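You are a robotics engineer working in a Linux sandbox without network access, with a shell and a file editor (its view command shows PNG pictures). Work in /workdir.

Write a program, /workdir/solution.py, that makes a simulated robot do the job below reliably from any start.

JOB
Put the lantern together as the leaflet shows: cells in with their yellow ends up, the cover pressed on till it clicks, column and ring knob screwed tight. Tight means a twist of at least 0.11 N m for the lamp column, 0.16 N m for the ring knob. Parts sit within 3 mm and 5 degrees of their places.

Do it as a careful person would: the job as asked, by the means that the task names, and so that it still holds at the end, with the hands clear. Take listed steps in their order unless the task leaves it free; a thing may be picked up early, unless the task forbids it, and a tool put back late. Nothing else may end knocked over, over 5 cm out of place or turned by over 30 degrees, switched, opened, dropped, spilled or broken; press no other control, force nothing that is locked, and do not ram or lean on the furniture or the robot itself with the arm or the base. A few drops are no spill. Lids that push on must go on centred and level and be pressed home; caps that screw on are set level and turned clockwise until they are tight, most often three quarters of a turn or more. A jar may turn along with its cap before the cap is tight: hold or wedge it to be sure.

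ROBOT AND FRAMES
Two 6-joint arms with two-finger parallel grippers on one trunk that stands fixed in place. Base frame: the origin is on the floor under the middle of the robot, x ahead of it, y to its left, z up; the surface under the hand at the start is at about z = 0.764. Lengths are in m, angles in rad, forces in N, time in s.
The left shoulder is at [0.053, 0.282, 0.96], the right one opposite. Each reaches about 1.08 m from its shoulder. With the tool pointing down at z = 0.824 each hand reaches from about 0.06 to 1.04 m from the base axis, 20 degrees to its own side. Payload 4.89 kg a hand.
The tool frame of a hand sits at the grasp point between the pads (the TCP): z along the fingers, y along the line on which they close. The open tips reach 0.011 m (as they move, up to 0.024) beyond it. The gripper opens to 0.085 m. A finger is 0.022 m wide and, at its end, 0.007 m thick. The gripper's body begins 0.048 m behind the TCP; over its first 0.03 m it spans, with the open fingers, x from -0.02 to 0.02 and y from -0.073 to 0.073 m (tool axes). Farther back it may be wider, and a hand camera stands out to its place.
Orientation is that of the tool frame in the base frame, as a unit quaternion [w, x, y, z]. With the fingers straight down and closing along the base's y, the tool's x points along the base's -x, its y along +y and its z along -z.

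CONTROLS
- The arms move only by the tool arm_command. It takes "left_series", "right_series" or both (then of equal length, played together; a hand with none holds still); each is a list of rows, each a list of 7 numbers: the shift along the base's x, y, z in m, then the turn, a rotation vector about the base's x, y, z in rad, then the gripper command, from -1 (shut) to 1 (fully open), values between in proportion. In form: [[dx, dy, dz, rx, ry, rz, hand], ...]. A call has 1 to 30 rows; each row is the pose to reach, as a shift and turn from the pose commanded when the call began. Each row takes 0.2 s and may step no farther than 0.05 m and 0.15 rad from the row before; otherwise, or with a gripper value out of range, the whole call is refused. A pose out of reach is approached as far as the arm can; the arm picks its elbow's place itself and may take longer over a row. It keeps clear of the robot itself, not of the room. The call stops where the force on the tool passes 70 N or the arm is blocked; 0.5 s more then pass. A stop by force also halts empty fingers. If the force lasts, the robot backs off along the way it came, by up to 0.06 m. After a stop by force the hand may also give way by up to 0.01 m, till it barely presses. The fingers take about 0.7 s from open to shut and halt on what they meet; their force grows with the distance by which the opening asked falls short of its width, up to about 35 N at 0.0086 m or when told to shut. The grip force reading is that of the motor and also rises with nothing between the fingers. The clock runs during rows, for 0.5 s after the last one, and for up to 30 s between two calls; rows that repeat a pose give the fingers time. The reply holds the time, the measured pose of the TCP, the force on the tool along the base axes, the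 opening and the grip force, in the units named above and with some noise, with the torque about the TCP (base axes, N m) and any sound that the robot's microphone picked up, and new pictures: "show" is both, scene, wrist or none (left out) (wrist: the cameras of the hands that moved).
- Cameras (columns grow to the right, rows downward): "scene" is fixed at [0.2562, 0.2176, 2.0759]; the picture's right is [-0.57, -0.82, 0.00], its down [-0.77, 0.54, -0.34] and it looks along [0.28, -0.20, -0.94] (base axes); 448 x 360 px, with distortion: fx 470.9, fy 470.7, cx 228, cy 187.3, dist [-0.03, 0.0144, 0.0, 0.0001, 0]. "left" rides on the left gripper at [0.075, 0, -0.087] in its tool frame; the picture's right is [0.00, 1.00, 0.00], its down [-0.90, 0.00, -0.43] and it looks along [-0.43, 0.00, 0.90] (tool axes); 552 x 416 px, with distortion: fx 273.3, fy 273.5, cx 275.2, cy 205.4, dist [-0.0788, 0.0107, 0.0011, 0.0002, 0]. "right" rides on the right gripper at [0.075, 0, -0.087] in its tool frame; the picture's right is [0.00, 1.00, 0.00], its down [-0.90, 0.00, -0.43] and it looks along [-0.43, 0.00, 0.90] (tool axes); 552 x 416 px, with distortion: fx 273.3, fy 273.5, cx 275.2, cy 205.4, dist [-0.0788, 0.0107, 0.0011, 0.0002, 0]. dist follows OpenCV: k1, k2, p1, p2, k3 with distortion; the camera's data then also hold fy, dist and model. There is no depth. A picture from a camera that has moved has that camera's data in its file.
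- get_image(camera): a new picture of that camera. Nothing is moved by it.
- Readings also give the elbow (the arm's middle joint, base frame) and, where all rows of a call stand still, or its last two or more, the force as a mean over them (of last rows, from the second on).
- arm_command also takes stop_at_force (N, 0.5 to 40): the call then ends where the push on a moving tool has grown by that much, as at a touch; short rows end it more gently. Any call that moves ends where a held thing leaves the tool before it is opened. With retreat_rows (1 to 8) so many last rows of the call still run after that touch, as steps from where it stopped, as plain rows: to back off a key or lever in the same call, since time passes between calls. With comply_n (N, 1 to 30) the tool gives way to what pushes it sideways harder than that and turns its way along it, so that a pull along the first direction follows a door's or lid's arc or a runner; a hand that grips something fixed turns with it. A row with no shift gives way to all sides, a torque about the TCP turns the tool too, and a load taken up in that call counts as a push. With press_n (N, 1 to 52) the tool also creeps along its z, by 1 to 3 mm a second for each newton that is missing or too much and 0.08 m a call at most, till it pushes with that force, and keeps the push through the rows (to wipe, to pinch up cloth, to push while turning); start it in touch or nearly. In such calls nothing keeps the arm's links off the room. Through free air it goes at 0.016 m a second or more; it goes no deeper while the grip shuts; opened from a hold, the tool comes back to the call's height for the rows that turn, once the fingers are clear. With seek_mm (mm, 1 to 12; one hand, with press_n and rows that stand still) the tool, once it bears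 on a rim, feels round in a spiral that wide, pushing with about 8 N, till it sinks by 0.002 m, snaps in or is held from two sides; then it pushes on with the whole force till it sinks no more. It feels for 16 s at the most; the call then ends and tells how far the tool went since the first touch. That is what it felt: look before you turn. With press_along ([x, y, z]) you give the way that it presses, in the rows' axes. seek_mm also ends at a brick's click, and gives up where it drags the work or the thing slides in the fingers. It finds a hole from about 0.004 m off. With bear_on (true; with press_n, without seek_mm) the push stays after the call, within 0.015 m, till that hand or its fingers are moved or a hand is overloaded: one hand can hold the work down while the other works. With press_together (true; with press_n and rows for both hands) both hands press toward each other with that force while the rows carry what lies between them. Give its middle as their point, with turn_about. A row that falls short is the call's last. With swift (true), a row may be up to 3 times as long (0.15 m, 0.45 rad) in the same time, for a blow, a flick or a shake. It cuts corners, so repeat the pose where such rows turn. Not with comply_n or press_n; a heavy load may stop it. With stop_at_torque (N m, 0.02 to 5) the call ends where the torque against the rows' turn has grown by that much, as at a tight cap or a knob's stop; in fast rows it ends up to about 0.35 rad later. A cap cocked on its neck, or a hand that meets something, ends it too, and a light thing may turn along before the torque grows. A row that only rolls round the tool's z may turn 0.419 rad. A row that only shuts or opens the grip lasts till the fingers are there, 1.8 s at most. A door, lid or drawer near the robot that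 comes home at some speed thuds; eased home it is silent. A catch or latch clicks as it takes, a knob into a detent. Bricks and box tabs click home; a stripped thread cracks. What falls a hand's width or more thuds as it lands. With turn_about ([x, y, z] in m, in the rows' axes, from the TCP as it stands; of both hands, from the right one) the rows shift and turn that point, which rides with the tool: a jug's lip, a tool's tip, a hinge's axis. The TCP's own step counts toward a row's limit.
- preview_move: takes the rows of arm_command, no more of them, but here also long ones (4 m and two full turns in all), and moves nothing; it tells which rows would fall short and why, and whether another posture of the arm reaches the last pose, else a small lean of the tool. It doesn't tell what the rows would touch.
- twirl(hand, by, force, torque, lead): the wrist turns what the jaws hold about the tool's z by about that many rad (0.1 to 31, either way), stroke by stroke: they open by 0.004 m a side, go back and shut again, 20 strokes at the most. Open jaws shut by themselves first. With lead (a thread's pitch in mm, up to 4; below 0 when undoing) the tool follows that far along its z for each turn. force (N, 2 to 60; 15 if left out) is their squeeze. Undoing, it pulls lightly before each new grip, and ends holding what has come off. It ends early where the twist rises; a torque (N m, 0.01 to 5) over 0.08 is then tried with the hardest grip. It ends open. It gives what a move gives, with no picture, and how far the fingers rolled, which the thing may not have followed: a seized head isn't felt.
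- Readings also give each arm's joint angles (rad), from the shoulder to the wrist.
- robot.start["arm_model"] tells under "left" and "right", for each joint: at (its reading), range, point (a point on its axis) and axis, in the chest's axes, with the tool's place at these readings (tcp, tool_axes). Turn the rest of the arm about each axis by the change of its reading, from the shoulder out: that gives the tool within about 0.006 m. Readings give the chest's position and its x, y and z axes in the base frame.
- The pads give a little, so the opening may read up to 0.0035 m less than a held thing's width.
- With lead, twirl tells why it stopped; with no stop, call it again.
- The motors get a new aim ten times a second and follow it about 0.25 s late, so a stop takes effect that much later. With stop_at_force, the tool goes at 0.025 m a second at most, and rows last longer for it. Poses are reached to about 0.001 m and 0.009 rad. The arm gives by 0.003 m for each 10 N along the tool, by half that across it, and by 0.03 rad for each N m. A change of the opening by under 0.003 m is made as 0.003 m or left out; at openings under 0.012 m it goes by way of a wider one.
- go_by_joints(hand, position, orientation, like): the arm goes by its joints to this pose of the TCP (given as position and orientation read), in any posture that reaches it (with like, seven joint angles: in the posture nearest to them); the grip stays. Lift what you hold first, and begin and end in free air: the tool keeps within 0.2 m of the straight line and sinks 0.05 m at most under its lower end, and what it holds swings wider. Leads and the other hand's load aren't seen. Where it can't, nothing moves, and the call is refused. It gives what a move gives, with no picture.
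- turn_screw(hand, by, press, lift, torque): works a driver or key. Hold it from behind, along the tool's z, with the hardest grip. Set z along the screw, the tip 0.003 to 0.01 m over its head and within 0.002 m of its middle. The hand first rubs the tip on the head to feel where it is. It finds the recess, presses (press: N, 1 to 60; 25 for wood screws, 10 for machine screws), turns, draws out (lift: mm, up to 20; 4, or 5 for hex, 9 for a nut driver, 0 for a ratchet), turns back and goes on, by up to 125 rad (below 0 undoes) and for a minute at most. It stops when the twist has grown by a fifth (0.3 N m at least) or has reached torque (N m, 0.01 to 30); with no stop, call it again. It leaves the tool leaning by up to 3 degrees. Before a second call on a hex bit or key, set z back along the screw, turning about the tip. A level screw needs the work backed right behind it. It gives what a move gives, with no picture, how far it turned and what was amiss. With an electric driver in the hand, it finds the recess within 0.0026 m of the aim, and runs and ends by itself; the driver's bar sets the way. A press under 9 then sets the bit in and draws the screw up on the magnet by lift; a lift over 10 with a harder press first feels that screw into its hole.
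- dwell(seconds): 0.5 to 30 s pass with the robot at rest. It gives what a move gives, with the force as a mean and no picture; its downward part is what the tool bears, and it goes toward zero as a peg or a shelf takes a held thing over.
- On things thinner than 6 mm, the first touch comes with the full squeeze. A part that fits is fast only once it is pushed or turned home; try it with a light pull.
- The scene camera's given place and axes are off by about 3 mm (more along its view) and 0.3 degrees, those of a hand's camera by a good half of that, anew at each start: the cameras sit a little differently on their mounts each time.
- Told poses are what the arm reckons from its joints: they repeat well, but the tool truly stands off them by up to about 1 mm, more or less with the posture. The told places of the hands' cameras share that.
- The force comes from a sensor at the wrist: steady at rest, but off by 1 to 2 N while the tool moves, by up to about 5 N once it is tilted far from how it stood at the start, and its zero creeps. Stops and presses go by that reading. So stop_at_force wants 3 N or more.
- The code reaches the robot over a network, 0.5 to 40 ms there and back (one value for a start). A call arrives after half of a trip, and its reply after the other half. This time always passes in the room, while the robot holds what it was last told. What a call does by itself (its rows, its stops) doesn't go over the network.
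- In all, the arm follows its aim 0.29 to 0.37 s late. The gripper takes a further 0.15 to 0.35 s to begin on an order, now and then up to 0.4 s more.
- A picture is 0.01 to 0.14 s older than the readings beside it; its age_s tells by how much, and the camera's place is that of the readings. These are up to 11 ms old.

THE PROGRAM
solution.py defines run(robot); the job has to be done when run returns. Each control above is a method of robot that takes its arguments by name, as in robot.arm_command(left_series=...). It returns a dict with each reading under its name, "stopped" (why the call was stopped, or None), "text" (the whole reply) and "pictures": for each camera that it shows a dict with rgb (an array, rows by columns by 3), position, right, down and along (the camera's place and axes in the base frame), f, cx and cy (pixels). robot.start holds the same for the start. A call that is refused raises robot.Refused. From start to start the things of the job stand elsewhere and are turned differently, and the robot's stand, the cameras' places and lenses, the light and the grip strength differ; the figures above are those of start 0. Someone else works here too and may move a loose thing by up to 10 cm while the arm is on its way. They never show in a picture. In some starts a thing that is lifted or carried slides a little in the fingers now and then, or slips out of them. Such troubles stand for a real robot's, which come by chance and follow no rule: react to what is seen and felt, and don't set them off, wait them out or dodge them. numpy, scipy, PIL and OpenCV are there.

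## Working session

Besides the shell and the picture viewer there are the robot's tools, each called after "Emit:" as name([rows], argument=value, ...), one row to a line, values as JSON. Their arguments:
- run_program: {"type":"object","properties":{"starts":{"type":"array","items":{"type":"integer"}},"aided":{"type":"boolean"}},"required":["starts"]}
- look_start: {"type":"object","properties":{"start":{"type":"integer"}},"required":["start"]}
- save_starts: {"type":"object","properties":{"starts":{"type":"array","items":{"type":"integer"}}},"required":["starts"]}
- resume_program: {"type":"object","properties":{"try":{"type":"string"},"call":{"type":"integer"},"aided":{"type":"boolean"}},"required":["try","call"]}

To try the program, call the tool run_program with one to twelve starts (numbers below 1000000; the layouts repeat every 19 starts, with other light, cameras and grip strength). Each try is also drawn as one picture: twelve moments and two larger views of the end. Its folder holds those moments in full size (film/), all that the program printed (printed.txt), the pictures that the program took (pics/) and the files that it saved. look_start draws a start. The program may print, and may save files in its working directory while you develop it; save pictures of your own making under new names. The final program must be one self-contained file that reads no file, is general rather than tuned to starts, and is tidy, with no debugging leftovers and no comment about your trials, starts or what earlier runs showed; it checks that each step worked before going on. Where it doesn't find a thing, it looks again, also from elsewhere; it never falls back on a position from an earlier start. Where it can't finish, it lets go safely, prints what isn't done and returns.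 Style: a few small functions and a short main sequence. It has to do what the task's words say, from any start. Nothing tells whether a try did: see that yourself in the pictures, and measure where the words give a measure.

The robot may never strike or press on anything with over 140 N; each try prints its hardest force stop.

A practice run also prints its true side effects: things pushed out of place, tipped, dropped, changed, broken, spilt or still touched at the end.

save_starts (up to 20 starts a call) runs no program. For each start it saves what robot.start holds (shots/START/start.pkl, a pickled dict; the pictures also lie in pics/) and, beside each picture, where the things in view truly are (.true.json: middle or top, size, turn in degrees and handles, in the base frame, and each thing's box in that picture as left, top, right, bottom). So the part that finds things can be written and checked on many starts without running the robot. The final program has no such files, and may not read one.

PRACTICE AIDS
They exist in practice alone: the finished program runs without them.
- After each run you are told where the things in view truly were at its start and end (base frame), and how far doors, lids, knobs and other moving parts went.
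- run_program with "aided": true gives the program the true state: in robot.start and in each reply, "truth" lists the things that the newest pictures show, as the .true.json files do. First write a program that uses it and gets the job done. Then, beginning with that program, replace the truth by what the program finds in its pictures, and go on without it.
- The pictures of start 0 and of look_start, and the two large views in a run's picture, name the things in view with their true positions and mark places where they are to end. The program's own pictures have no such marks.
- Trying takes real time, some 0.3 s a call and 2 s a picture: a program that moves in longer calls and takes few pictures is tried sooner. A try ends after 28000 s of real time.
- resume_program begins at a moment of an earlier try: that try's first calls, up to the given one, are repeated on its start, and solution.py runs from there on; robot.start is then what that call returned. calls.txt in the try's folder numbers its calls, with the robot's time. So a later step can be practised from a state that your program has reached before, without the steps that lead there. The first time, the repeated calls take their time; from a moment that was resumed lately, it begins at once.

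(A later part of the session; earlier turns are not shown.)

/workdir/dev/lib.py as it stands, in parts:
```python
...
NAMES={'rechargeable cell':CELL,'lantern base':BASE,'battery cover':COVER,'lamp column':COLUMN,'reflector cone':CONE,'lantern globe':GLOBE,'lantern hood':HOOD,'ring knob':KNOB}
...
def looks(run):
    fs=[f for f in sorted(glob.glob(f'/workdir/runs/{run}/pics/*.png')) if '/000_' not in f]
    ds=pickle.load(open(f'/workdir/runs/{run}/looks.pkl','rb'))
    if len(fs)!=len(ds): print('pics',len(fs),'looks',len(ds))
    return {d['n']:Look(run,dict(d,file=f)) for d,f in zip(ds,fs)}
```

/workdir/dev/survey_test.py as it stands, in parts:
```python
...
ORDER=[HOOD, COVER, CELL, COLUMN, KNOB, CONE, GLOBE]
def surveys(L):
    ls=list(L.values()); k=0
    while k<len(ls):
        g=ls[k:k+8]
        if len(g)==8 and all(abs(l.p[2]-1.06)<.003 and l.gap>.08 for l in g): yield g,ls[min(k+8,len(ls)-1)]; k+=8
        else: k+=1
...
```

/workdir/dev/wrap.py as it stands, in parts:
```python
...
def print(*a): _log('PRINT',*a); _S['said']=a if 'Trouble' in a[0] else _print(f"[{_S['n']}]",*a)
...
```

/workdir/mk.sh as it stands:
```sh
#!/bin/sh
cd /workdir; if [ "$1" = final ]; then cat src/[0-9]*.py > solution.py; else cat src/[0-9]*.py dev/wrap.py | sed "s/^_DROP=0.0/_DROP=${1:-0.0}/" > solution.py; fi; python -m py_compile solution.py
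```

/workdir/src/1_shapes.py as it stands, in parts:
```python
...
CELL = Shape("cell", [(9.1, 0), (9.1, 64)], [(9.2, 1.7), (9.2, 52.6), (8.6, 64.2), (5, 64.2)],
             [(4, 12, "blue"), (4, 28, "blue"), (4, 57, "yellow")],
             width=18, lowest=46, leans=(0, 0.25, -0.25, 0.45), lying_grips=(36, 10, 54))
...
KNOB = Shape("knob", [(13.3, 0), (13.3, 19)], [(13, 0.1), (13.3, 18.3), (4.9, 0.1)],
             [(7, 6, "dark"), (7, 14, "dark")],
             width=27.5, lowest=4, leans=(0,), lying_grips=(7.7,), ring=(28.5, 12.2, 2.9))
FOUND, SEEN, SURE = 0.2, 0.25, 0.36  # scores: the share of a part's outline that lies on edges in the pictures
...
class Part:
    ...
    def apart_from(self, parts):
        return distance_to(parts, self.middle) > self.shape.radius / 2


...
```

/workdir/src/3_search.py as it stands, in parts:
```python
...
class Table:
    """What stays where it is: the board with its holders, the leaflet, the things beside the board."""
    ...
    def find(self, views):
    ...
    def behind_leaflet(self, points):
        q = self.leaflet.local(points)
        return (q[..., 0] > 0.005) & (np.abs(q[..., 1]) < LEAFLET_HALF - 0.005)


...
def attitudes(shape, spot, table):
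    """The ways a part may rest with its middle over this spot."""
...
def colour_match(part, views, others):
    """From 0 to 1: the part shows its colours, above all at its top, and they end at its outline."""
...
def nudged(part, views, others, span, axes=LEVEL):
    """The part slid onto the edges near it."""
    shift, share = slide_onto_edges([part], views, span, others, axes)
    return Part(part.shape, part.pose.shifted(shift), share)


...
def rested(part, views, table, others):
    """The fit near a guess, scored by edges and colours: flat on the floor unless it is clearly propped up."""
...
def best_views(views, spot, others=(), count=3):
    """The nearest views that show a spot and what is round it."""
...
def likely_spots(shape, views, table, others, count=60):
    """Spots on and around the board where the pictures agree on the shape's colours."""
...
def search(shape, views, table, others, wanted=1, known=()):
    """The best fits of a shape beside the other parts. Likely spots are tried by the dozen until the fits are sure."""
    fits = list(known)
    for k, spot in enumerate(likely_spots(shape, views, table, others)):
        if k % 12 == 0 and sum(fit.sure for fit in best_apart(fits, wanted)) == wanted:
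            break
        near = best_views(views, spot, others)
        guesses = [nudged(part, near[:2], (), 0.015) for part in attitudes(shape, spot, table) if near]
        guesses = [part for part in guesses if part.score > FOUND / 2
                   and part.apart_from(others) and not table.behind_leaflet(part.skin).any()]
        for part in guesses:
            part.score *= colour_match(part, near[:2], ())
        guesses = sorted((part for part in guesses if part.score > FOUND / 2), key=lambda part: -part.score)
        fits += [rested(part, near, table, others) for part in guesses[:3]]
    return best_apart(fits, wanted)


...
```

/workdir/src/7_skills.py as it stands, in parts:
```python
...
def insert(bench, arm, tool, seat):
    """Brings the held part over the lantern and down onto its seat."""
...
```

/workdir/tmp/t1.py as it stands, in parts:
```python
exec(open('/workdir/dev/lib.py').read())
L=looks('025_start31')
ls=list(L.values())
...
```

```bash
cd /workdir && cat src/5_bench.py src/6_plans.py
```

```text
# ---------------------------------------------------------------- knowing the bench and moving over it

SURVEYS = [[(0.53, 0.33), (0.77, 0.33), (0.77, 0.1), (0.53, 0.1)],
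           [(0.45, 0.2), (0.66, 0.42), (0.8, 0.2), (0.66, 0.0)]]


class Bench:
    """What is known: the table, the lantern as built so far (base first) and the loose parts."""

    def __init__(self, robot, steps):
        self.arms = [Arm(robot, "left"), Arm(robot, "right")]
        self.table = Table()
        self.steps, self.lantern, self.loose, self.surveyed = steps, [], [], False
        self.missed = []  # tool poses at which a grasp has failed

    @property
    def to_do(self):
        return self.steps[len(self.lantern[1:]):]

    def other(self, arm):
        return self.arms[1 - self.arms.index(arm)]

    def cloud(self, arm, without=None, other_at=None):
        """Points on all that this arm has to keep clear of."""
        other = self.other(arm)
        skins = [part.skin for part in self.lantern + self.loose if part is not without]
        return np.vstack([self.table.clutter, other.skin(other_at or other.tool), *skins])

    def travel(self, arm, goal):
        """Takes the hand to the goal: up, across and down, no higher than is needed."""
        cloud, gap = self.cloud(arm), max(arm.gap, arm.grip)

        def risk(tool):
            held = arm.held if np.linalg.norm((tool.p - arm.tool.p)[:2]) > 0.001 else None
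            return min(arm.risk(tool, gap, cloud, self.table, held, NEEDED_ROOM / 3), 100)

        floor = min(arm.tool.p[2], goal.p[2]) if arm.held else 0.93
        routes, unavoidable = [], max(risk(arm.tool), risk(goal))
        for z in floor + np.arange(12) * 0.025:
            up, down = arm.climb(arm.tool, z), arm.climb(goal, z)[::-1]
            legs = [leg for leg in (up[1:], arm.sweep(up[-1], down[0]), down[1:]) if leg]
            poses = [arm.tool, *itertools.chain(*legs)]
            risks = [risk(pose) for a, b in zip(poses, poses[1:]) for pose in between(a, b, 0.021)]
            routes.append((max(risks), sum(risks), legs))
            if max(risks) < min(unavoidable + 0.05, 100) and sum(risks) < 3 * unavoidable + 0.2:
                break
        worst, _, legs = min(routes, key=lambda route: route[1])
        if worst >= 100 > unavoidable:
            raise Trouble(f"there is no clear way for the {arm.side} hand")
        for leg in legs:
            arm.follow(leg)

    def park(self, arm):
        if np.linalg.norm(arm.tool.p - arm.rest.p) > 0.01:
            self.travel(arm, arm.rest)

    def photograph(self, spots, bearing=0.0):
        """Pictures of the table from above, each hand taking its own side."""
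        views = []
        for arm in self.arms:
            self.park(self.other(arm))
            arm.grip = OPEN
            for x, y in spots:
                tool = Pose(np.array([x, y * arm.sign, 1.06]), tool_frame(np.pi + bearing * arm.sign))
                self.travel(arm, tool)
                views.append(arm.look())
        return views

    def calibrate(self, arm):
        """Finds how the hand's camera sits on its mount, from views of the base from several sides."""
        self.park(self.other(arm))
        base, views = self.lantern[0], []
        for bearing, lean in ((1.3, 0), (0, 0.45), (0, 0), (-1.3, 0)):
            R = tool_frame(np.pi + bearing - 0.3 * arm.sign, lean)
            self.travel(arm, Pose(base.pose.p + UP * 0.04 - R @ [-0.027, 0, 0.135], R))
            views.append(arm.look())

        def model(x):
            return [moved(base, np.r_[x[:3], 0, 0, 0, x[3]])], Pose(x[4:7], turn(x[7:]))

        sigma = [0.005, 0.005, 0.0005, 0.1] + [0.002] * 3 + [0.005] * 3
        lantern, fix = model(adjust(model, sigma, views, reaches=(16, 12, 10, 8, 6, 5, 4, 3, 2, 1.5, 1.5)))
        if min(support(lantern, [view]) for view in views) < SURE:
            raise Trouble("the base is not where it was seen")
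        self.lantern, arm.camera_fix, arm.calibrated = lantern, fix, True

    def survey(self):
        """Finds the lantern and the parts still wanted; looks from other places if one is missing or faint."""
        views = []
        for spots, bearing in zip(SURVEYS, (0.0, -0.8)):
            views += self.photograph(spots, bearing)
            seen = (self.table.board or self.table.find(views)) and self.find_lantern(views)
            if not seen:
                continue
            for arm in reversed(self.arms):
                if not arm.calibrated:
                    self.calibrate(arm)
            for view in views:
                view.camera = view.told @ view.arm.camera_fix
            self.find_loose(views)
            if sum(part.sure for part in self.loose) == len(self.to_do):
                break
        if not seen:
            raise Trouble("the board with the base is not to be seen")
        self.surveyed = True

    def find_lantern(self, views):
        def fit(stack, others=()):
            return fit_stack(stack, best_views(views, stack[0].middle), others)

        fits = [fit(self.lantern, self.loose) if self.lantern else (0.0, [])]
        if fits[0][0] < SURE and len(self.lantern) > 1:
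            fits.append(fit(relocated(self.lantern, views, self.table.board)))
        elif fits[0][0] < SURE:
            fits += [fit([self.table.settled(base, 0.2, 0.006) or base]) for base in search(BASE, views, self.table, [])]
        score, lantern = max(fits, key=lambda fit: fit[0])
        if score > SEEN:
            self.lantern = lantern
        return score > SEEN

    def find_loose(self, views):
        """Finds the parts anew: where they were, on the seat that is next, or anywhere else."""
        wanted = [shape for shape, _ in self.to_do]
        seated = [Part(shape, self.seat(seat)) for shape, seat in self.to_do if shape is wanted[0]]
        known, self.loose = self.loose + seated, []
        for shape in sorted(set(wanted), key=[HOOD, COVER, CELL, COLUMN, KNOB, CONE, GLOBE].index):
            others = self.lantern + self.loose
            fits = [self.refit(part, best_views(views, part.middle, others), others)
                    for part in known if part.shape is shape]
            fits = search(shape, views, self.table, others, wanted.count(shape), fits)
            self.loose += [self.table.settled(fit) or fit for fit in fits]

    def refit(self, part, views, others):
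        """A loose part fitted to new pictures, near its old place."""
        flat = self.table.settled(part)
        leeway = {} if flat else {"height": 0.001, "tipping": 0.04}
        return refine(nudged(flat or part, views, others, 0.015), views, others, **leeway)

    def follow_part(self, part, view):
        """Updates a loose part from a close picture."""
        fit = self.refit(part, [view], [other for other in self.lantern + self.loose if other is not part])
        if fit.score < SEEN:
            raise Trouble(f"the {part.shape.name} is no longer where it was")
        part.pose = fit.pose

    def follow_lantern(self, view, others=()):
        """Updates the lantern from a close picture."""
        score, fit = fit_stack(self.lantern, [view], others)
        if score < SEEN:
            raise Trouble("the lantern is no longer where it was")
        self.lantern = fit

    def confirm(self, part, view):
        """Adds a part to the lantern, if the picture shows it there."""
        score, (*lantern, part) = fit_stack([*self.lantern, part], [view])
        spins = [Part(part.shape, part.pose @ spun(angle)) for angle in np.arange(12) * np.pi / 12]
        if score < SEEN or max(support([spin], [view], lantern) for spin in spins) < FOUND:
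            raise Trouble(f"the {part.shape.name} is not seen on the lantern")
        self.lantern = [*lantern, part]

    def seat(self, place):
        return Pose(self.lantern[0].pose.world(place), np.eye(3))

    @property
    def lantern_top(self):
        return max(part.pose.p[2] + part.shape.length for part in self.lantern)


# ---------------------------------------------------------------- choosing how to take a part

HOVER = 0.05
ABOVE = 0.008


@dataclass
class Grasp:
    """The tool in a part's resting frame, the part's width between the pads and how much wider they open."""
    price: float
    pose: Pose
    width: float
    spare: float = APPROACH


@dataclass
class Plan:
    """One carry: the grasp, and the poses of part and tool at the other end."""
    cost: float
    arm: Arm
    part: Part
    grasp: Grasp
    target: Pose
    tool: Pose

    @property
    def pick(self):
        return resting_frame(self.part) @ self.grasp.pose


def resting_frame(part):
    """The part's own frame; if it lies, spun so that y points up."""
    up = part.pose.R[2]
    return part.pose @ spun(np.arctan2(-up[0], up[1])) if part.lying else part.pose


def standing_grasp(shape, lean):
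    """With the lowest corner of the pads at the shape's lowest height."""
    R, x = tool_frame(0, lean), np.clip(0.02 * lean, -0.007, 0.007)
    height = shape.lowest + (0.011 - abs(x)) * abs(np.sin(lean))
    pose = Pose(UP * height - R @ [x, 0, tip_depth(shape.width)], R)
    return Grasp(2 * abs(lean) + 0.2 * (lean < 0), pose, shape.width)


def lying_grasp(shape, bearing, lean, spot, width, price):
    """Round a spot in a lying part, with the pads a little under it. At bearing 0 they close on its ends."""
    R, bite = turn([-np.pi / 2, 0, 0]) @ tool_frame(bearing, lean), max(0.0065, 0.4 * shape.radius)
    depth = (bite - 0.011 * abs(np.sin(lean))) / np.cos(lean)
    return Grasp(price, Pose(spot - R @ [0, 0, tip_depth(width) - depth], R), width)


def righting_grasps(shape):
    """Slanting grasps of a lying part, with which the hand slants as much once the part stands."""
    return [lying_grasp(shape, np.pi / 2, -0.8 + off, UP * shape.lying_grips[0], shape.width, 3 * abs(off))
            for off in (0, -0.12, 0.13)]


def freeing_grasps(part):
    """Grasps that only serve to move a part to a better place, also from close beside other things."""
    shape = part.shape
    holds = [(np.pi / 2, UP * height, 2 * shape.radius_at(height), 0.5 * k) for k, height in enumerate(shape.lying_grips)]
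    if shape.length + APPROACH < OPEN:
        holds += [(0, np.array([x, 0, shape.length / 2]), shape.length, 1.5 + 50 * abs(x)) for x in (0, 0.006, -0.006)]
    leans = (0, 0.35, -0.35, 0.7, -0.7)
    if part.lying:
        grasps = [lying_grasp(shape, bearing + back, lean, spot, width, price + 2 * abs(lean))
                  for (bearing, spot, width, price), back, lean in itertools.product(holds, (0, np.pi), leans)]
    else:
        grasps = [standing_grasp(shape, lean) for lean in leans]
    return grasps + [replace(grasp, price=grasp.price + 1, spare=0.008) for grasp in grasps]


def way_in(part, tool, extra=0.0):
    """The shift back from a grasp that brings the fingertips clear of the part."""
    way = UP if part.lying else part.pose.axis
    tips = tool.world(hand_points(part.shape.width, 2)[0])
    return way * ((part.skin @ way).max() - (tips @ way).min() + 0.01 + extra)


def cheapest(bench, arm, cloud, options, gap):
    """Of options (price, tool, way back, label), the one whose straight way is least tight: cost and label."""
    best, choice = np.inf, None
    options = [(price + 0.05 * abs(arm.roll(tool)), tool, way, label) for price, tool, way, label in options]
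    for price, tool, way, label in sorted(options, key=lambda option: option[0]):
        worst, steps = 0.0, np.linspace(0, 1, int(np.linalg.norm(way) / 0.025) + 2)
        for t in np.roll(steps, 1):
            if price + worst < best:
                worst = max(worst, arm.risk(tool.shifted(way * t), gap, cloud, bench.table, arm.held))
        if price + worst < best:
            best, choice = price + worst, label
    return best, choice


def best_pick(bench, arm, cloud, part, grasp):
    """The grasp turned about the part's axis to where it has most room, but not to where it has failed."""
    spins = (0, 0.2, -0.2) if part.lying else np.arange(24) * np.pi / 12
    fussy = part.lying or part.shape.ring is not None
    options = []
    for spin in spins:
        turned = replace(grasp, pose=spun(spin) @ grasp.pose)
        tool = resting_frame(part) @ turned.pose
        if all(np.linalg.norm(tool.p - old.p) > 0.01 or np.linalg.norm(tool.R - old.R) > 0.5 for old in bench.missed):
            options.append((2 * fussy * abs(np.sin(spin)), tool, way_in(part, tool, HOVER), turned))
    return cheapest(bench, arm, cloud, options, grasp.width + grasp.spare + 0.002)


def best_plan(bench, part, grasps, targets, rise):
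    """The best carry with one of the grasps to one of the targets (price, pose), or None."""
    best = Plan(np.inf, *[None] * 5)
    for arm in bench.arms:
        cloud = bench.cloud(arm, part, bench.other(arm).rest)
        for grasp in grasps:
            cost = grasp.price + 0.5 * np.linalg.norm(part.middle - arm.shoulder)
            picking, chosen = best_pick(bench, arm, cloud, part, grasp) if cost < best.cost else (np.inf, None)
            if cost + picking < best.cost:
                options = [(price, target @ grasp.pose, UP * rise, target) for price, target in targets]
                placing, target = cheapest(bench, arm, cloud, options, grasp.width + RELEASE)
                if cost + picking + placing < best.cost:
                    best = Plan(cost + picking + placing, arm, part, chosen, target, target @ grasp.pose)
    return best if best.arm else None


def free_spots(bench, part, count=8):
    """Free places on the board, each with a price: best near the part and in easy reach of both arms."""
    board, room = bench.table.board, part.shape.radius + part.shape.length / 4
    spots = board.world(table_grid(0.0, (0, 0), BOARD_HALF - room - 0.01)[::4, ::4].reshape(-1, 3))
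    skins = [other.skin for other in bench.lantern + bench.loose if other is not part]
    free = cKDTree(np.vstack([bench.table.clutter, *skins])[:, :2]).query(spots[:, :2])[0] - room
    reach = np.max([np.linalg.norm((spots - arm.shoulder)[:, :2], axis=1) for arm in bench.arms], axis=0)
    prices = np.linalg.norm(spots - part.middle, axis=1)
    prices += 5 * np.maximum(reach - 0.8, 0) + 10 * np.maximum(0.05 - free, 0)
    chosen = []
    for k in np.argsort(prices):
        if free[k] > 0.015 and all(np.linalg.norm(spots[k] - spot) > 0.045 for _, spot in chosen):
            chosen.append((prices[k], spots[k]))
    return chosen[:count]


def standing_places(bench, part):
    return [(price, upright(spot, spot[2], yaw))
            for price, spot in free_spots(bench, part) for yaw in np.arange(12) * np.pi / 6]


def lying_places(bench, part, righting):
    """Places to lay a part down such that it can be taken from there to stand it up."""
    places = []
    for (price, spot), yaw in itertools.product(free_spots(bench, part, 4), np.arange(12) * np.pi / 6):
        there = Part(part.shape, lying_at(part.shape, spot, spot[2], yaw))
        cost = min(best_pick(bench, arm, bench.cloud(arm, part, bench.other(arm).rest), there, righting)[0]
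                   for arm in bench.arms)
        if cost < np.inf:
            places.append((price + cost, there.pose))
    return places


def plan_carry(bench, part, seat):
    """A carry to the seat if there is one; else one that leaves the part handier. Tells which it is."""
    shape = part.shape
    if not part.lying:
        grasps = [standing_grasp(shape, lean) for lean in shape.leans]
        seats = [(0.0, seat @ spun(yaw)) for yaw in np.arange(24) * np.pi / 12]
        direct = best_plan(bench, part, grasps, seats, bench.lantern_top + ABOVE - seat.p[2])
        return direct or best_plan(bench, part, freeing_grasps(part), standing_places(bench, part), 0.03), bool(direct)
    righting = righting_grasps(shape)
    return (best_plan(bench, part, righting, standing_places(bench, part), 0.03)
            or best_plan(bench, part, freeing_grasps(part), lying_places(bench, part, righting[0]), 0.03)), False
```

```bash
cd /workdir && cat src/7_skills.py dev/wrap.py
```

```text
# ---------------------------------------------------------------- the steps

THREAD_PLAY = 0.004  # a part that is not yet screwed home rests this much over its seat
# How far over its seat a part may come to a stop; a cell or the cone is guided there, and settles when let go.
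SHORTFALL = {CELL: 0.036, COVER: 0.007, COLUMN: 0.007, CONE: 0.07, GLOBE: 0.008, HOOD: 0.004, KNOB: 0.007}
TIGHTENING = {COLUMN: (0.24, 0.025), KNOB: (0.3, 0.06)}  # twist to aim for, turn per step
BRACE_GAP = 0.064
TRIES = 8


def take(bench, plan):
    """Comes down on the part, looking twice, and grips it. Gives the way up that clears its place."""
    arm, part = plan.arm, plan.part
    bench.park(bench.other(arm))
    arm.set_grip(plan.grasp.width + plan.grasp.spare)
    bench.travel(arm, plan.pick.shifted(way_in(part, plan.pick, HOVER)))
    bench.follow_part(part, arm.look())
    arm.slide(plan.pick.shifted(way_in(part, plan.pick)))
    bench.follow_part(part, arm.look())
    if arm.touch(plan.pick, force=6):
        raise Trouble(f"the fingers met something over the {part.shape.name}")
    arm.set_grip(0.0)
    if abs(arm.gap - plan.grasp.width) > 0.003:
        raise Trouble(f"the fingers did not close on the {part.shape.name}")
    arm.held, arm.heard = Part(part.shape, plan.pick.inverse() @ part.pose), ""
    bench.loose.remove(part)
    return UP * np.linalg.norm(way_in(part, plan.pick))


def gauge(arm, view):
    """Updates where the part sits in the fingers: as it was gripped, unless it has clearly slid or tipped."""
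    tool = view.tool
    part, pads = Part(arm.held.shape, tool @ arm.held.pose), tool.world([0, 0, 0.012])
    ray = unit(part.middle - view.camera.p)
    axes = np.c_[np.cross(tool.R[:, 1], ray), tool.R[:, 1], ray]

    def fit(guess, leeway):
        sigma = np.r_[0.001 * leeway, 0.0004, 0.0008 * leeway, 0.008, 0.015 * leeway, 0.008, 0.2]
        x = adjust(lambda x: ([moved(guess, x, axes, pads)], None), sigma, [view], reaches=(4, 3, 2, 1.5, 1.5))
        found = moved(guess, x, axes, pads)
        slid, tipped = np.linalg.norm([found.middle - part.middle, found.pose.axis - part.pose.axis], axis=1)
        found.score = support([found], [view]) - 0.01 * leeway - 6 * slid - 0.8 * tipped
        return found

    guesses = [nudged(moved(part, np.array([0, 0, depth, 0, tip, 0, 0]), axes, pads), [view], (), 0.008, axes.T[:1])
               for depth in np.linspace(-0.0075, 0.0075, 7) for tip in np.linspace(-0.12, 0.12, 7)]
    guesses.sort(key=lambda guess: -guess.score)
    best = max([fit(part, 1)] + [fit(guess, 5) for guess in guesses[:8]], key=lambda found: found.score)
    arm.held.pose = tool.inverse() @ best.pose
    return best


def aimed(arm, tool, target):
    """The planned tool pose, mended so that the held part comes to the target."""
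    R = swing(tool.R @ arm.held.pose.axis, target.axis) @ tool.R
    return Pose(target.p - R @ arm.held.pose.p, R)


def withdraw(arm, top):
    """Straight up until the fingertips are over this height."""
    tips = arm.tool.world(hand_points(arm.gap, 2)[0])[:, 2].min()
    arm.slide(arm.tool.shifted(UP * max(top + 0.01 - tips, 0.01)))


def set_down(bench, arm, tool, target):
    """Puts the held part down, by touch."""
    bench.travel(arm, aimed(arm, tool, target).shifted(UP * 0.025))
    gauge(arm, arm.look())
    goal = aimed(arm, tool, target)
    arm.slide(goal.shifted(UP * 0.02))
    arm.touch(goal.shifted(UP * -0.015), force=4)
    part = Part(arm.held.shape, arm.tool @ arm.held.pose)
    arm.let_go()
    bench.loose.append(bench.table.settled(part, 0.2, 0.006) or part)
    withdraw(arm, part.skin[:, 2].max())


def bring_beside(bench, arm, over):
    """Carries the part low to beside the lantern, so that it has less far to fall for most of the way."""
    foot = (over @ arm.held.pose).p[2] - BOARD_Z
    options = []
    for bearing, height in itertools.product(np.arange(12) * np.pi / 6, (0.03, 0.07)):
        rise = UP * max(foot - height, 0)
        low = over.shifted(heading(bearing) * (0.085 + arm.held.shape.radius) - rise)
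        options.append((10 * np.linalg.norm((low.p - arm.tool.p)[:2]) + 20 * height, low, rise, low))
    low = cheapest(bench, arm, bench.cloud(arm), options, arm.gap)[1]
    if low:
        bench.travel(arm, low)


def sight(bench, arm, tool, seat, rise):
    """Holds the part over the lantern and finds both in a picture; a wide part is first held beside it."""
    offsets = [rise]
    if arm.held.shape.radius > 0.04:
        goal, cloud = aimed(arm, tool, bench.seat(seat)), bench.cloud(arm)
        asides = [rise + tool.R @ aside * [1, 1, 0] for aside in ([-0.08, 0, 0], [0, 0.1, 0], [0, -0.1, 0], [0.08, 0, 0])]
        risks = [min(arm.risk(goal.shifted(aside), arm.gap, cloud, bench.table), 9) for aside in asides]
        offsets.insert(0, asides[np.argmin(np.round(np.add(risks, 0.3)))])
    for offset in offsets:
        bench.travel(arm, aimed(arm, tool, bench.seat(seat)).shifted(offset))
        view = arm.look()
        bench.follow_lantern(view, [gauge(arm, view)])
    return aimed(arm, tool, bench.seat(seat))


def caught(arm, unloaded):
    """Tries the held part with a light pull; True if it has taken hold, so that the lantern comes along."""
    arm.command([[0, 0, 0.005, 0, 0, 0]] * 5)
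    weight = unloaded - arm.push
    arm.touch(arm.tool.shifted(UP * -0.01))
    return weight > 1.8


def lower(arm, goal):
    """Lowers the held part, feeling for the opening if it stands on a rim. True if it comes to its seat."""
    unloaded = arm.push
    for feel in (False, True):
        if feel:
            arm.press(8, 2, seek_mm=3)
            arm.ease()
        if not arm.touch(arm.tool.shifted(UP * (goal.p[2] - 0.006 - arm.tool.p[2]))):
            return False
        if arm.tool.p[2] - goal.p[2] < SHORTFALL[arm.held.shape] or caught(arm, unloaded):
            return True
    return False


def insert(bench, arm, tool, seat):
    """Brings the held part over the lantern and down onto its seat."""
    rise = UP * (bench.lantern_top + ABOVE - bench.seat(seat).p[2])
    bring_beside(bench, arm, aimed(arm, tool, bench.seat(seat)).shifted(rise))
    for _ in range(3):
        goal = sight(bench, arm, tool, seat, rise)
        arm.slide(goal.shifted(rise - UP * 0.002))
        if lower(arm, goal):
            return
        arm.slide(arm.tool.shifted(UP * (goal.p[2] + rise[2] - arm.tool.p[2])))
    raise Trouble(f"the {arm.held.shape.name} does not go onto its seat")


def press_home(arm):
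    for force in (25, 40):
        arm.press(force, 10)
        arm.ease()
        if "snap" in arm.heard or "click" in arm.heard:
            return
    raise Trouble("the cover did not click")


@contextmanager
def braced(bench, arm):
    """Holds the lantern still: the open fingers straddle it and bear on the cover's shoulder."""
    other, options = bench.other(arm), []
    rolled = [other.skin(other.tool @ spun(angle)) for angle in np.arange(1, 8) * np.pi / 4]
    for bearing, lean in itertools.product(np.arange(24) * np.pi / 12, (1.0, 1.1)):
        R = tool_frame(bearing, lean)
        tool = Pose(bench.seat(SHOULDER).p + UP * 0.008 - R @ [0.011, 0, tip_depth(BRACE_GAP)], R)
        options.append((0.0, tool, heading(bearing) * 0.08, (tool, heading(bearing) * 0.08)))
    choice = cheapest(bench, arm, np.vstack([bench.cloud(arm), *rolled]), options, BRACE_GAP)[1]
    if not choice:
        raise Trouble("the other hand can't get at the lantern to hold it")
    (tool, way), arm.grip = choice, BRACE_GAP
    bench.travel(arm, tool.shifted(way))
    try:
        arm.slide(tool)
        if not arm.touch(tool.shifted(UP * -0.018), force=4):
            raise Trouble("the other hand did not meet the cover")
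        arm.press(15, 3, bear_on=True)
        yield
    finally:
        arm.ease()
        arm.slide(tool)
        arm.slide(tool.shifted(way))


def tighten(arm, shape):
    """Turns on in small steps, with a full grip, until the twist is there; a little less will do if the pads slip."""
    aim, step = TIGHTENING[shape]
    for twist in (aim, 0.9 * aim, 0.8 * aim):
        if arm.roll(arm.tool) > 0.3:
            arm.follow(arm.sweep(arm.tool, arm.tool @ spun(-np.pi)))
        arm.command(np.zeros((4, 6)))
        idle = arm.twist
        arm.set_grip(0.0)
        while arm.twist - idle < twist and arm.roll(arm.tool) < MAX_ROLL - step:
            arm.command([[0, 0, 0, 0, 0, -step]] * 4)
        tight = arm.twist - idle >= twist
        arm.set_grip(shape.width + RELEASE)
        if tight:
            return
    raise Trouble(f"the {shape.name} does not come tight")


def screw(bench, arm, seat):
    """Takes a fresh, centred grip, runs the part down its thread and tightens it."""
    shape = arm.held.shape
    with braced(bench, bench.other(arm)):
        arm.let_go()
        centre = bench.seat(seat).p + UP * (THREAD_PLAY + standing_grasp(shape, 0).pose.p[2])
        arm.slide(Pose(centre, swing(arm.tool.axis, -UP) @ arm.tool.R))
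        for _ in range(3):
            arm.call(arm.robot.twirl, hand=arm.side, by=12, force=15, torque=0.2, lead=1.25)
            if "twist" in arm.text:
                return tighten(arm, shape)
    raise Trouble(f"the {shape.name} turns without taking the thread")


def fasten(bench, arm, seat):
    """Makes the seated part fast, lets go and checks that it is there."""
    shape = arm.held.shape
    if shape is COVER:
        press_home(arm)
    if shape in TIGHTENING:
        screw(bench, arm, seat)
    else:
        arm.let_go()
    withdraw(arm, max(bench.lantern_top, bench.seat(seat).p[2] + shape.length) + 0.01)
    bench.confirm(Part(shape, bench.seat(seat)), arm.look())


def carry(bench, shape, seat):
    """One carry of a part of this shape; True if that has put it on the lantern. After trouble it is put back."""
    def off_seat(part):
        return np.linalg.norm((part.pose.p - bench.seat(seat).p)[:2])

    parts = sorted((part for part in bench.loose if part.shape is shape), key=lambda part: (part.lying, off_seat(part)))
    plans = (plan_carry(bench, part, bench.seat(seat)) for part in parts)
    plan, direct = next((choice for choice in plans if choice[0]), (None, False))
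    if not plan:
        raise Trouble(f"no {shape.name} is found that can be taken")
    try:
        arm, way_up = plan.arm, take(bench, plan)
    except Trouble:
        bench.missed.append(plan.pick)
        raise
    try:
        if not direct or off_seat(plan.part) > 0.007 or not lower(arm, aimed(arm, arm.tool, bench.seat(seat))):
            arm.slide(arm.tool.shifted(way_up))
            if not direct:
                set_down(bench, arm, plan.tool, plan.target)
                return False
            insert(bench, arm, plan.tool, seat)
    except Trouble:
        if arm.held:
            set_down(bench, arm, plan.pick, plan.part.pose)
        raise
    fasten(bench, arm, seat)
    return True


def clear_hands(bench):
    """Lets down what is still held, opens the fingers and lifts the hands."""
    for arm in bench.arms:
        if arm.held:
            arm.held = None
            arm.touch(arm.tool.shifted(UP * -0.25))
        if arm.grip == 0:
            arm.set_grip(arm.gap + APPROACH)
        if arm.tool.p[2] < 0.95:
            arm.play(between(arm.tool, arm.tool.shifted(UP * 0.04)))


def install(bench, shape, seat):
    """Brings one part to its seat, by way of other places if need be; after trouble it looks again."""
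    for _ in range(TRIES):
        try:
            if not bench.surveyed:
                bench.survey()
            if any(carry(bench, shape, seat) for _ in range(4)):
                return True
        except Trouble as trouble:
            print(f"Trouble with the {shape.name}: {trouble}.")
            clear_hands(bench)
            bench.surveyed = False
    return False


# Each part with the place of its foot in the base's frame, in the leaflet's order.
SHOULDER = (0, 0, 0.077)
STEPS = [(CELL, (*socket / 1000, 0.006)) for socket in SOCKETS] + [
    (COVER, (0, 0, 0.04)), (COLUMN, (0, 0, 0.089)), (CONE, (0, 0, 0.089)),
    (GLOBE, SHOULDER), (HOOD, (0, 0, 0.166)), (KNOB, (0, 0, 0.192))]


def run(robot):
    bench = Bench(robot, STEPS)
    try:
        for shape, seat in STEPS:
            if not install(bench, shape, seat):
                break
        for arm in bench.arms:
            bench.park(arm)
    except Trouble as trouble:
        print(f"The hands could not be taken clear: {trouble}.")
    missing = ", ".join(shape.name for shape, _ in bench.to_do)
    print(f"Not on the lantern: {missing}." if missing else "The lantern is together.")


# ======== development logging
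import pickle, time, traceback
_N={'rechargeable cell':CELL,'lantern base':BASE,'battery cover':COVER,'lamp column':COLUMN,'reflector cone':CONE,'lantern globe':GLOBE,'lantern hood':HOOD,'ring knob':KNOB}
_S={'truth':[], 'looks':[], 'log':[], 'n':0, 'clock':0}
def _log(*a): _S['log'].append(f"[{_S['n']} {_S['clock']:.0f}s] "+' '.join(str(x) for x in a))
def _r(v,k=1000,d=1): return np.round(np.asarray(v)*k,d).tolist()
def _err(part):
    c=[t for t in _S['truth'] if _N.get(t['name']) is part.shape]
    if not c: return ''
    t=min(c,key=lambda t:np.linalg.norm(t['centre']-part.middle))
    return f"err {_r(part.middle-t['centre'])} tilt {np.degrees(np.arccos(min(1,abs(part.pose.axis[2])))):.1f}/{t['tilt']}"
_DROP=0.0; _rng=np.random.default_rng()
def _drop(f,k):
    (key,rows),=k.items(); arm=_S['bench'].arms[key[0]=='r']
    if not arm.held or arm.grip>0 or not np.any(np.array(rows)[:,:6]): return f(**k)
    if _S.get('held') is not arm.held: _S['held']=arm.held; _S['left']=int(_rng.integers(0,15)) if _rng.random()<_DROP and _S.get('step')!=len(_S['bench'].lantern) else 1e9
    n=max(_S['left'],0); _S['left']-=len(rows)+2
    if n>=len(rows): return f(**k)
    _S['step']=len(_S['bench'].lantern)
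    rows=[r[:6]+[2*min(arm.gap+.008,OPEN)/OPEN-1] if i>=n else r for i,r in enumerate((rows+rows[-1:]*3)[:min(n+3,30)])]
    f(**{key:rows}); r=dict(f(**{key:[[0.]*6+[-1.]]})); _S['n']+=1
    r['text']+='\nINDUCED: left the tool'; r['stopped']='induced'; return r
def _unfound(b):
    T={}
    for l in _S['looks'][-8:]:
        for t in l['truth']:
            if t['name'] in _N: T[t['name'],tuple(np.round(t['centre'],3))]=t
    miss=[t for t in T.values() if not any(p.shape is _N[t['name']] and np.linalg.norm(p.middle-t['centre'])<.006 and abs(np.degrees(np.arccos(min(1,p.pose.axis[2])))-t['tilt'])<8 for p in b.lantern+b.loose)]
    return ''.join(f" UNFOUND {_N[t['name']].name} {_r(t['centre'],1,3)} tilt {t['tilt']}" for t in miss)
class _Robot:
    def __init__(s,r): s._r=r; s.start=r.start; s.Refused=r.Refused
    def __getattr__(s,name):
        f=getattr(s._r,name)
        def g(**k):
            r=_drop(f,k) if name=='arm_command' and _DROP and len(k)==1 else f(**k); _S['n']+=1; _S['clock']=r.get('clock',_S['clock'])
            if name=='get_image': _S['truth']=r.get('truth') or []
            else:
                side=k.get('hand') or ('left' if 'left_series' in k else 'right')
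                odd=[l[:170] for l in r['text'].split('\n') if not l.startswith(('left','right','chest','clock')) and 'force on the tool changed' not in l]
                opts={a:b for a,b in k.items() if 'series' not in a}
                if odd or opts: _log('   ',name,side[0],opts,'p',_r(r[side+'_position']),'F',r[side+'_ft_force'],'gap',r[side+'_finger_gap'],'STOP' if r['stopped'] else '',odd)
                elif len(k[side+'_series'])==4 and k[side+'_series'][0]==k[side+'_series'][3]: _S['log'][-1]+=f" {r[side+'_ft_torque'][2]}"
            return r
        return g
def _wrap(owner,name,after):
    f=owner[name] if isinstance(owner,dict) else getattr(owner,name)
    def g(*a,**k):
        r=f(*a,**k); after(r,*a); return r
    owner.__setitem__(name,g) if isinstance(owner,dict) else setattr(owner,name,g)
_G=globals()
def _look(v,arm):
    B=_S['bench']; P=lambda ps:[(p.shape.name,p.pose.p,p.pose.R) for p in ps]
    _S['looks'].append(dict(n=_S['n'],side=arm.side,p=arm.tool.p,R=arm.tool.R,gap=arm.gap,fix=(arm.camera_fix.p,arm.camera_fix.R),truth=_S['truth'],
        lens={k:x for k,x in v.lens.items() if k!='rgb'},held=P([arm.held] if arm.held else []),lantern=P(B.lantern),loose=P(B.loose)))
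_wrap(Arm,'look',_look)
_wrap(Bench,'__init__',lambda r,b,*a:_S.__setitem__('bench',b))
_wrap(Bench,'survey',lambda r,b:_log('survey',' '.join('%s %.2f%s'%(p.shape.name,p.score,'~'*bool(p.lying)) for p in b.loose),_unfound(b)))
_wrap(Bench,'calibrate',lambda r,b,a:_log('calib',a.side,_r(a.camera_fix.p),_r(Rotation.from_matrix(a.camera_fix.R).as_rotvec()),_err(b.lantern[0])))
_wrap(Bench,'refit',lambda r,b,p,*a:_log('  refit',p.shape.name,'%.2f'%r.score,'moved',_r(r.middle-p.middle),_err(r)))
_wrap(_G,'fit_stack',lambda r,s,v,o=():_log('  lantern','%.2f'%r[0],'last %.2f'%max([support([Part(p.shape,p.pose@spun(a*np.pi/12))],v,[*o,*r[1][:-1]]) for p in r[1][-1:] for a in range(12 if p.shape is KNOB else 1)],default=0),_r(r[1][0].pose.p),_err(r[1][0])))
_wrap(_G,'gauge',lambda r,a,v:_log('  gauge','%.2f'%r.score,_r(a.held.pose.p),'ax',_r(a.held.pose.axis,1,3),_err(r)))
_wrap(_G,'plan_carry',lambda r,b,p,s:_log('plan',p.shape.name,r[0] and (r[0].arm.side,round(float(r[0].cost),2),'direct' if r[1] else _r(r[0].target.p,1,3),'hand',_r((r[0].grasp.pose.inverse()@resting_frame(p).inverse()@p.pose).p),_r([r[0].grasp.width,r[0].grasp.spare]))))
_wrap(_G,'sight',lambda r,b,a,t,s,z:_log('  goal',_r(r.p)))
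_wrap(_G,'bring_beside',lambda r,b,a,o:_log('  beside',_r(a.tool.p-o.p,d=0)))
_wrap(_G,'caught',lambda r,a,u:_log('  caught',r,u))
_follow=Arm.follow
def _f(s,poses):
    try: _follow(s,poses)
    except Trouble as e:
        if 'short' in str(e): _log('  SHORT goal',_r(poses[-1].p),_r(poses[-1].axis,1,2),'roll %.2f slack %.3f'%(s.roll(poses[-1]),s.links(poses[-1])[1]),'at',_r(s.tool.p),_r(s.tool.axis,1,2),s.text)
        raise
Arm.follow=_f
_print=print
def print(*a): _log('PRINT',*a); _S['said']=a if 'Trouble' in a[0] else _print(f"[{_S['n']}]",*a)
_run=run
def run(robot):
    t0=time.time(); c0=time.process_time()
    try: _run(_Robot(robot))
    except Exception: print(traceback.format_exc()[-900:])
    _print('calls',_S['n'],'clock',round(_S['clock']),'real',round(time.time()-t0),'cpu',round(time.process_time()-c0))
    open('log.txt','w').write('\n'.join(_S['log'])+'\n'); pickle.dump(_S['looks'],open('looks.pkl','wb'))
```

```bash
cd /workdir && cat dev/survey_test.py dev/lib.py dev/sum.sh dev/show.sh
```

```text
# replays every first pass of a survey of the logged runs, searching afresh
import sys; sys.path.insert(0,'/workdir/dev')
from lib import *
ORDER=[HOOD, COVER, CELL, COLUMN, KNOB, CONE, GLOBE]
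def surveys(L):
    ls=list(L.values()); k=0
    while k<len(ls):
        g=ls[k:k+8]
        if len(g)==8 and all(abs(l.p[2]-1.06)<.003 and l.gap>.08 for l in g): yield g,ls[min(k+8,len(ls)-1)]; k+=8
        else: k+=1
def one(run):
    L=looks(run); last=list(L.values()); fix={s:[l.fix for l in last if l.side==s][-1] for s in('left','right')}; table=Table(); out=[]
    seen=[]
    for g,nxt in surveys(L):
        key=sorted({(t['name'],tuple(np.round(t['centre'],2))) for l in g for t in l.truth if t['name'] in NAMES})
        if seen.count(key)>1: continue
        seen.append(key)
        t0=time.process_time()
        for l in g: l.fix=fix[l.side]
        views=[l.view for l in g]
        if not table.board: table.find(views); lantern=[l for l in last if l.loose][0].lantern
        else: lantern=nxt.lantern
        T=[]
        for l in g:
            for t in l.truth:
                if t['name'] in NAMES and not any(u['name']==t['name'] and np.linalg.norm(np.subtract(u['centre'],t['centre']))<.005 for u in T): T.append(t)
        T=[t for t in T if np.linalg.norm((t['centre']-lantern[0].pose.p)[:2])>.04 and t['centre'][2]>.7]
        known=list(lantern); row=[]
        for s in ORDER:
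            ts=[t for t in T if NAMES[t['name']] is s]
            if not ts: continue
            fs=search(s,views,table,known,len(ts)); ru=[]; known+=fs
            row+=['!!MISS '+s.name]*(len(ts)-len(fs))
            for f in fs:
                t=min(ts,key=lambda t:np.linalg.norm(t['centre']-f.middle)); e=(f.middle-t['centre'])*1000
                tilt=np.degrees(np.arccos(min(1,f.pose.axis[2]))); bad=np.linalg.norm(e)>4 or abs(tilt-t['tilt'])>3
                row+=[f"{s.name[:4]} {f.score:.2f}"+(f" !!{np.round(e).tolist()} {tilt:.0f}/{t['tilt']}" if bad else '')]*bool(bad or not f.sure)
            if ru: row.append('(%.2f)'%ru[0].score)
        out.append(f"{run[4:]}@{g[0].n} {time.process_time()-t0:.0f}s "+' '.join(row))
        for l in g: del l.view
    return '\n'.join(out)
if __name__=='__main__':
    from multiprocessing import Pool
    cv2.setNumThreads(1)
    with Pool(2) as p:
        for r in p.imap(one,[r for r in sorted(os.listdir('/workdir/runs')) if any(r.startswith(a) for a in sys.argv[1:])]): print(r,flush=True)
import glob, pickle, json, sys, time
src=''.join(open(f).read() for f in sorted(glob.glob('/workdir/src/[0-9]*.py')))
exec(compile(src,'solution','exec'))
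from PIL import Image
NAMES={'rechargeable cell':CELL,'lantern base':BASE,'battery cover':COVER,'lamp column':COLUMN,'reflector cone':CONE,'lantern globe':GLOBE,'lantern hood':HOOD,'ring knob':KNOB}
def true_part(t,board=None):
    s=NAMES[t['name']]; y=np.radians(t['yaw']); c=np.array(t['centre'])
    if t['tilt']>60: R=turn(UP*y)@turn([np.radians(t['tilt']),0,0])
    elif t['tilt']>2 and board is not None:
        d=c[:2]-board[:2]; k=np.argmax(np.abs(d)-BOARD_HALF); o=np.zeros(3); o[k]=np.sign(d[k])
        R=turn(np.cross(UP,o)*np.radians(t['tilt']))
    else: R=turn(UP*(y+(np.pi/2 if s is BASE else 0)))
    return Part(s,Pose(c-R[:,2]*t['size'][2]/2,R))
def draw(view,parts,others=(),scale=3,half=70,centre=None):
    im=cv2.resize(np.ascontiguousarray(view.lens['rgb']),None,fx=scale,fy=scale,interpolation=cv2.INTER_CUBIC)
    for p in parts:
        _,px,n=contour(view,p,[o for o in [*others,*parts] if o is not p])
        for u in px: cv2.circle(im,tuple(np.round((u+0.5)*scale-0.5).astype(int).tolist()),1,(0,255,0),-1)
    if half is None: return im[::-1,::-1]
    c=view.project((parts[0].middle if centre is None else centre)[None])[0]*scale
    return cv2.getRectSubPix(im,(int(2*half*scale),)*2,tuple(c.tolist()))[::-1,::-1]
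def sheet(ims,cols,f='/workdir/tmp/a.png'):
    ims=list(ims)+[np.zeros_like(ims[0])]*(-len(ims)%cols)
    Image.fromarray(np.vstack([np.hstack(ims[i:i+cols]) for i in range(0,len(ims),cols)])).save(f)

import os
SH={s.name:s for s in NAMES.values()}
class Look:
    def __init__(s,run,d):
        s.__dict__.update(d); s.run=run
        P=lambda ps:[Part(SH[n],Pose(p,R)) for n,p,R in ps]
        s.held,s.lantern,s.loose=P(d['held']),P(d['lantern']),P(d['loose'])
        s.tool=Pose(d['p'],d['R'])
    @cached_property
    def view(s):
        f=s.file; assert s.side in f
        v=View(dict(s.lens,rgb=np.array(Image.open(f).convert('RGB'))),s.tool,s.gap); v.camera=v.told@Pose(*s.fix); return v
    def true(s,shape): return [t for t in s.truth if NAMES.get(t['name']) is shape]
def looks(run):
    fs=[f for f in sorted(glob.glob(f'/workdir/runs/{run}/pics/*.png')) if '/000_' not in f]
    ds=pickle.load(open(f'/workdir/runs/{run}/looks.pkl','rb'))
    if len(fs)!=len(ds): print('pics',len(fs),'looks',len(ds))
    return {d['n']:Look(run,dict(d,file=f)) for d,f in zip(ds,fs)}
#!/bin/sh
for r in /workdir/runs/$1*; do echo "== $(basename $r)"; grep "PRINT\|UNFOUND" $r/log.txt | sed 's/ [0-9]*s\] PRINT Trouble with the [a-z]*: the / /; s/ [0-9]*s\] PRINT//; s/ [0-9]*s\] survey.* \(UNFOUND\)/ \1/; s/ out of the fingers//' | tr '\n' ' ' | cut -c1-${2:-700}; echo; done
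#!/bin/sh
awk -v a=$2 -v b=$3 '{n=substr($1,2)+0; if(n>=a&&n<=b) print}' /workdir/runs/$1/log.txt | cut -c1-${4:-210}
```

```bash
cd /workdir && cat > tmp/reg.py <<'EOF'
import sys; sys.path.insert(0,'/workdir/dev')
from lib import *
from survey_test import surveys, ORDER
def go(run,shape):
    L=looks(run); last=list(L.values()); fix={s:[l.fix for l in last if l.side==s][-1] for s in('left','right')}; table=Table()
    g,nxt=next(surveys(L))
    for l in g: l.fix=fix[l.side]
    views=[l.view for l in g]; table.find(views); lantern=[l for l in last if l.loose][0].lantern
    T=[]
    for l in g:
        for t in l.truth:
            if t['name'] in NAMES and not any(u['name']==t['name'] and np.linalg.norm(np.subtract(u['centre'],t['centre']))<.005 for u in T): T.append(t)
    known=list(lantern)
    for s in ORDER:
        ts=[t for t in T if NAMES[t['name']] is s]
        if s is shape:
            print(ts)
            fits=[]
            for k,spot in enumerate(likely_spots(shape,views,table,known)):
                near=best_views(views,spot,known)
                guesses=[nudged(part,near[:2],(),0.015) for part in attitudes(shape,spot,table) if near]
                guesses=[part for part in guesses if part.score>FOUND/2 and part.apart_from(known) and not table.behind_leaflet(part.skin).any()]
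                for part in guesses: part.score*=colour_match(part,near[:2],())
                guesses=sorted((p for p in guesses if p.score>FOUND/2),key=lambda p:-p.score)
                for j,p in enumerate(guesses[:8]):
                    t=min(ts,key=lambda t:np.linalg.norm(t['centre']-p.middle))
                    if np.linalg.norm(t['centre']-p.middle)>.03 or (shape is CELL and t['tilt']<5): continue
                    f=rested(p,near,table,known)
                    print(k,j,np.round((spot-t['centre'])*1000),'guess %.2f'%p.score,np.round((p.middle-t['centre'])*1000),np.round(p.pose.axis,2),'fit %.2f'%f.score,np.round((f.middle-t['centre'])*1000,1),np.round(f.pose.axis,2),np.round(f.pose.R[2],2))
            return
        known+=search(s,views,table,known,len(ts))
go('025_start31',KNOB); go('025_start33',CELL)
EOF
OMP_NUM_THREADS=1 python tmp/reg.py
```

```text
[{'name': 'ring knob', 'centre': [0.835, 0.214, 0.786], 'size': [0.032, 0.028, 0.045], 'yaw': -85.0, 'tilt': 90, 'foot_top_z': [0.772, 0.8]}]
0 0 [18.  0.  0.] guess 0.56 [ 3. -2. -9.] [-0.98 -0.17  0.  ] fit 0.41 [ 2.6 -2.6 -7. ] [-1.   -0.09 -0.01] [ 0.04  1.   -0.01]
0 1 [18.  0.  0.] guess 0.53 [ 3.  2. -9.] [-1.  0.  0.] fit 0.41 [ 3.5  2.8 -9.1] [-1.   -0.09 -0.02] [ 0.04  1.   -0.02]
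0 2 [18.  0.  0.] guess 0.53 [ 3.  0. -3.] [-0.91 -0.16 -0.37] fit 0.42 [ 2.  -1.5 -3.5] [-0.94 -0.19 -0.3 ] [-0.02  0.95 -0.3 ]
0 3 [18.  0.  0.] guess 0.53 [ 3. -2. -9.] [-0.94 -0.34  0.  ] fit 0.66 [-0.  -0.1 -0.4] [-0.99 -0.11  0.  ] [0.03 1.   0.  ]
0 4 [18.  0.  0.] guess 0.52 [ 3.  0. -9.] [-0.98  0.17  0.  ] fit 0.37 [ 3.   1.1 -9.2] [-0.99  0.16 -0.05] [ 0.04  1.   -0.05]
0 5 [18.  0.  0.] guess 0.51 [ 3. -2. -9.] [-0.98 -0.17  0.  ] fit 0.45 [ 2.8 -2.3 -6.9] [-1.   -0.08  0.01] [0.58 0.81 0.01]
0 6 [18.  0.  0.] guess 0.51 [ 3.  0. -3.] [-0.87 -0.32 -0.37] fit 0.40 [ 2.  -1.5 -3.4] [-0.93 -0.21 -0.3 ] [-0.01  0.95 -0.3 ]
0 7 [18.  0.  0.] guess 0.50 [ 3.  0. -3.] [-0.91  0.16 -0.37] fit 0.39 [ 1.9  1.2 -1.7] [-0.95  0.07 -0.29] [ 0.09  0.95 -0.29]
[{'name': 'rechargeable cell', 'centre': [0.666, 0.41, 0.773], 'size': [0.018, 0.018, 0.065], 'yaw': 1.0, 'tilt': 90, 'foot_top_z': [0.762, 0.784]}, {'name': 'rechargeable cell', 'centre': [0.666, 0.135, 0.804], 'size': [0.018, 0.018, 0.065], 'yaw': -30.0, 'tilt': 0, 'foot_top_z': [0.772, 0.837]}, {'name': 'rechargeable cell', 'centre': [0.759, 0.151, 0.804], 'size': [0.018, 0.018, 0.065], 'yaw': 68.0, 'tilt': 0, 'foot_top_z': [0.772, 0.837]}]
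2 0 [ 1. -6.  4.] guess 0.73 [ 1. -2.  0.] [0. 1. 0.] fit 0.37 [ 1.6 -2.   0.3] [-0.02  1.    0.  ] [0.01 1.   0.  ]
2 1 [ 1. -6.  4.] guess 0.64 [ 3. -2.  0.] [-0.17  0.98  0.  ] fit 0.37 [ 3.8 -1.7  0.1] [-0.13  0.99  0.  ] [0. 1. 0.]
2 2 [ 1. -6.  4.] guess 0.56 [ 1. -2.  0.] [0.17 0.98 0.  ] fit 0.37 [ 1.6 -2.   0.3] [-0.02  1.    0.  ] [0.01 1.   0.  ]
2 3 [ 1. -6.  4.] guess 0.41 [3. 0. 0.] [-0.34  0.94  0.  ] fit 0.38 [ 3.8 -1.5  0.2] [-0.13  0.99  0.  ] [0. 1. 0.]
2 4 [ 1. -6.  4.] guess 0.11 [-8.  0.  0.] [0.5  0.87 0.  ] fit 0.07 [-6.3 -1.   0.1] [0.43 0.9  0.  ] [0. 1. 0.]
```

```bash
cd /workdir && sed -i 's/for part in guesses\[:3\]\]/for part in guesses[:5]]/' src/3_search.py && grep -n "guesses\[:5\]" src/3_search.py && ./mk.sh && grep -n "^_DROP" solution.py
```

```text
231:        fits += [rested(part, near, table, others) for part in guesses[:5]]
1500:_DROP=0.0; _rng=np.random.default_rng()
```

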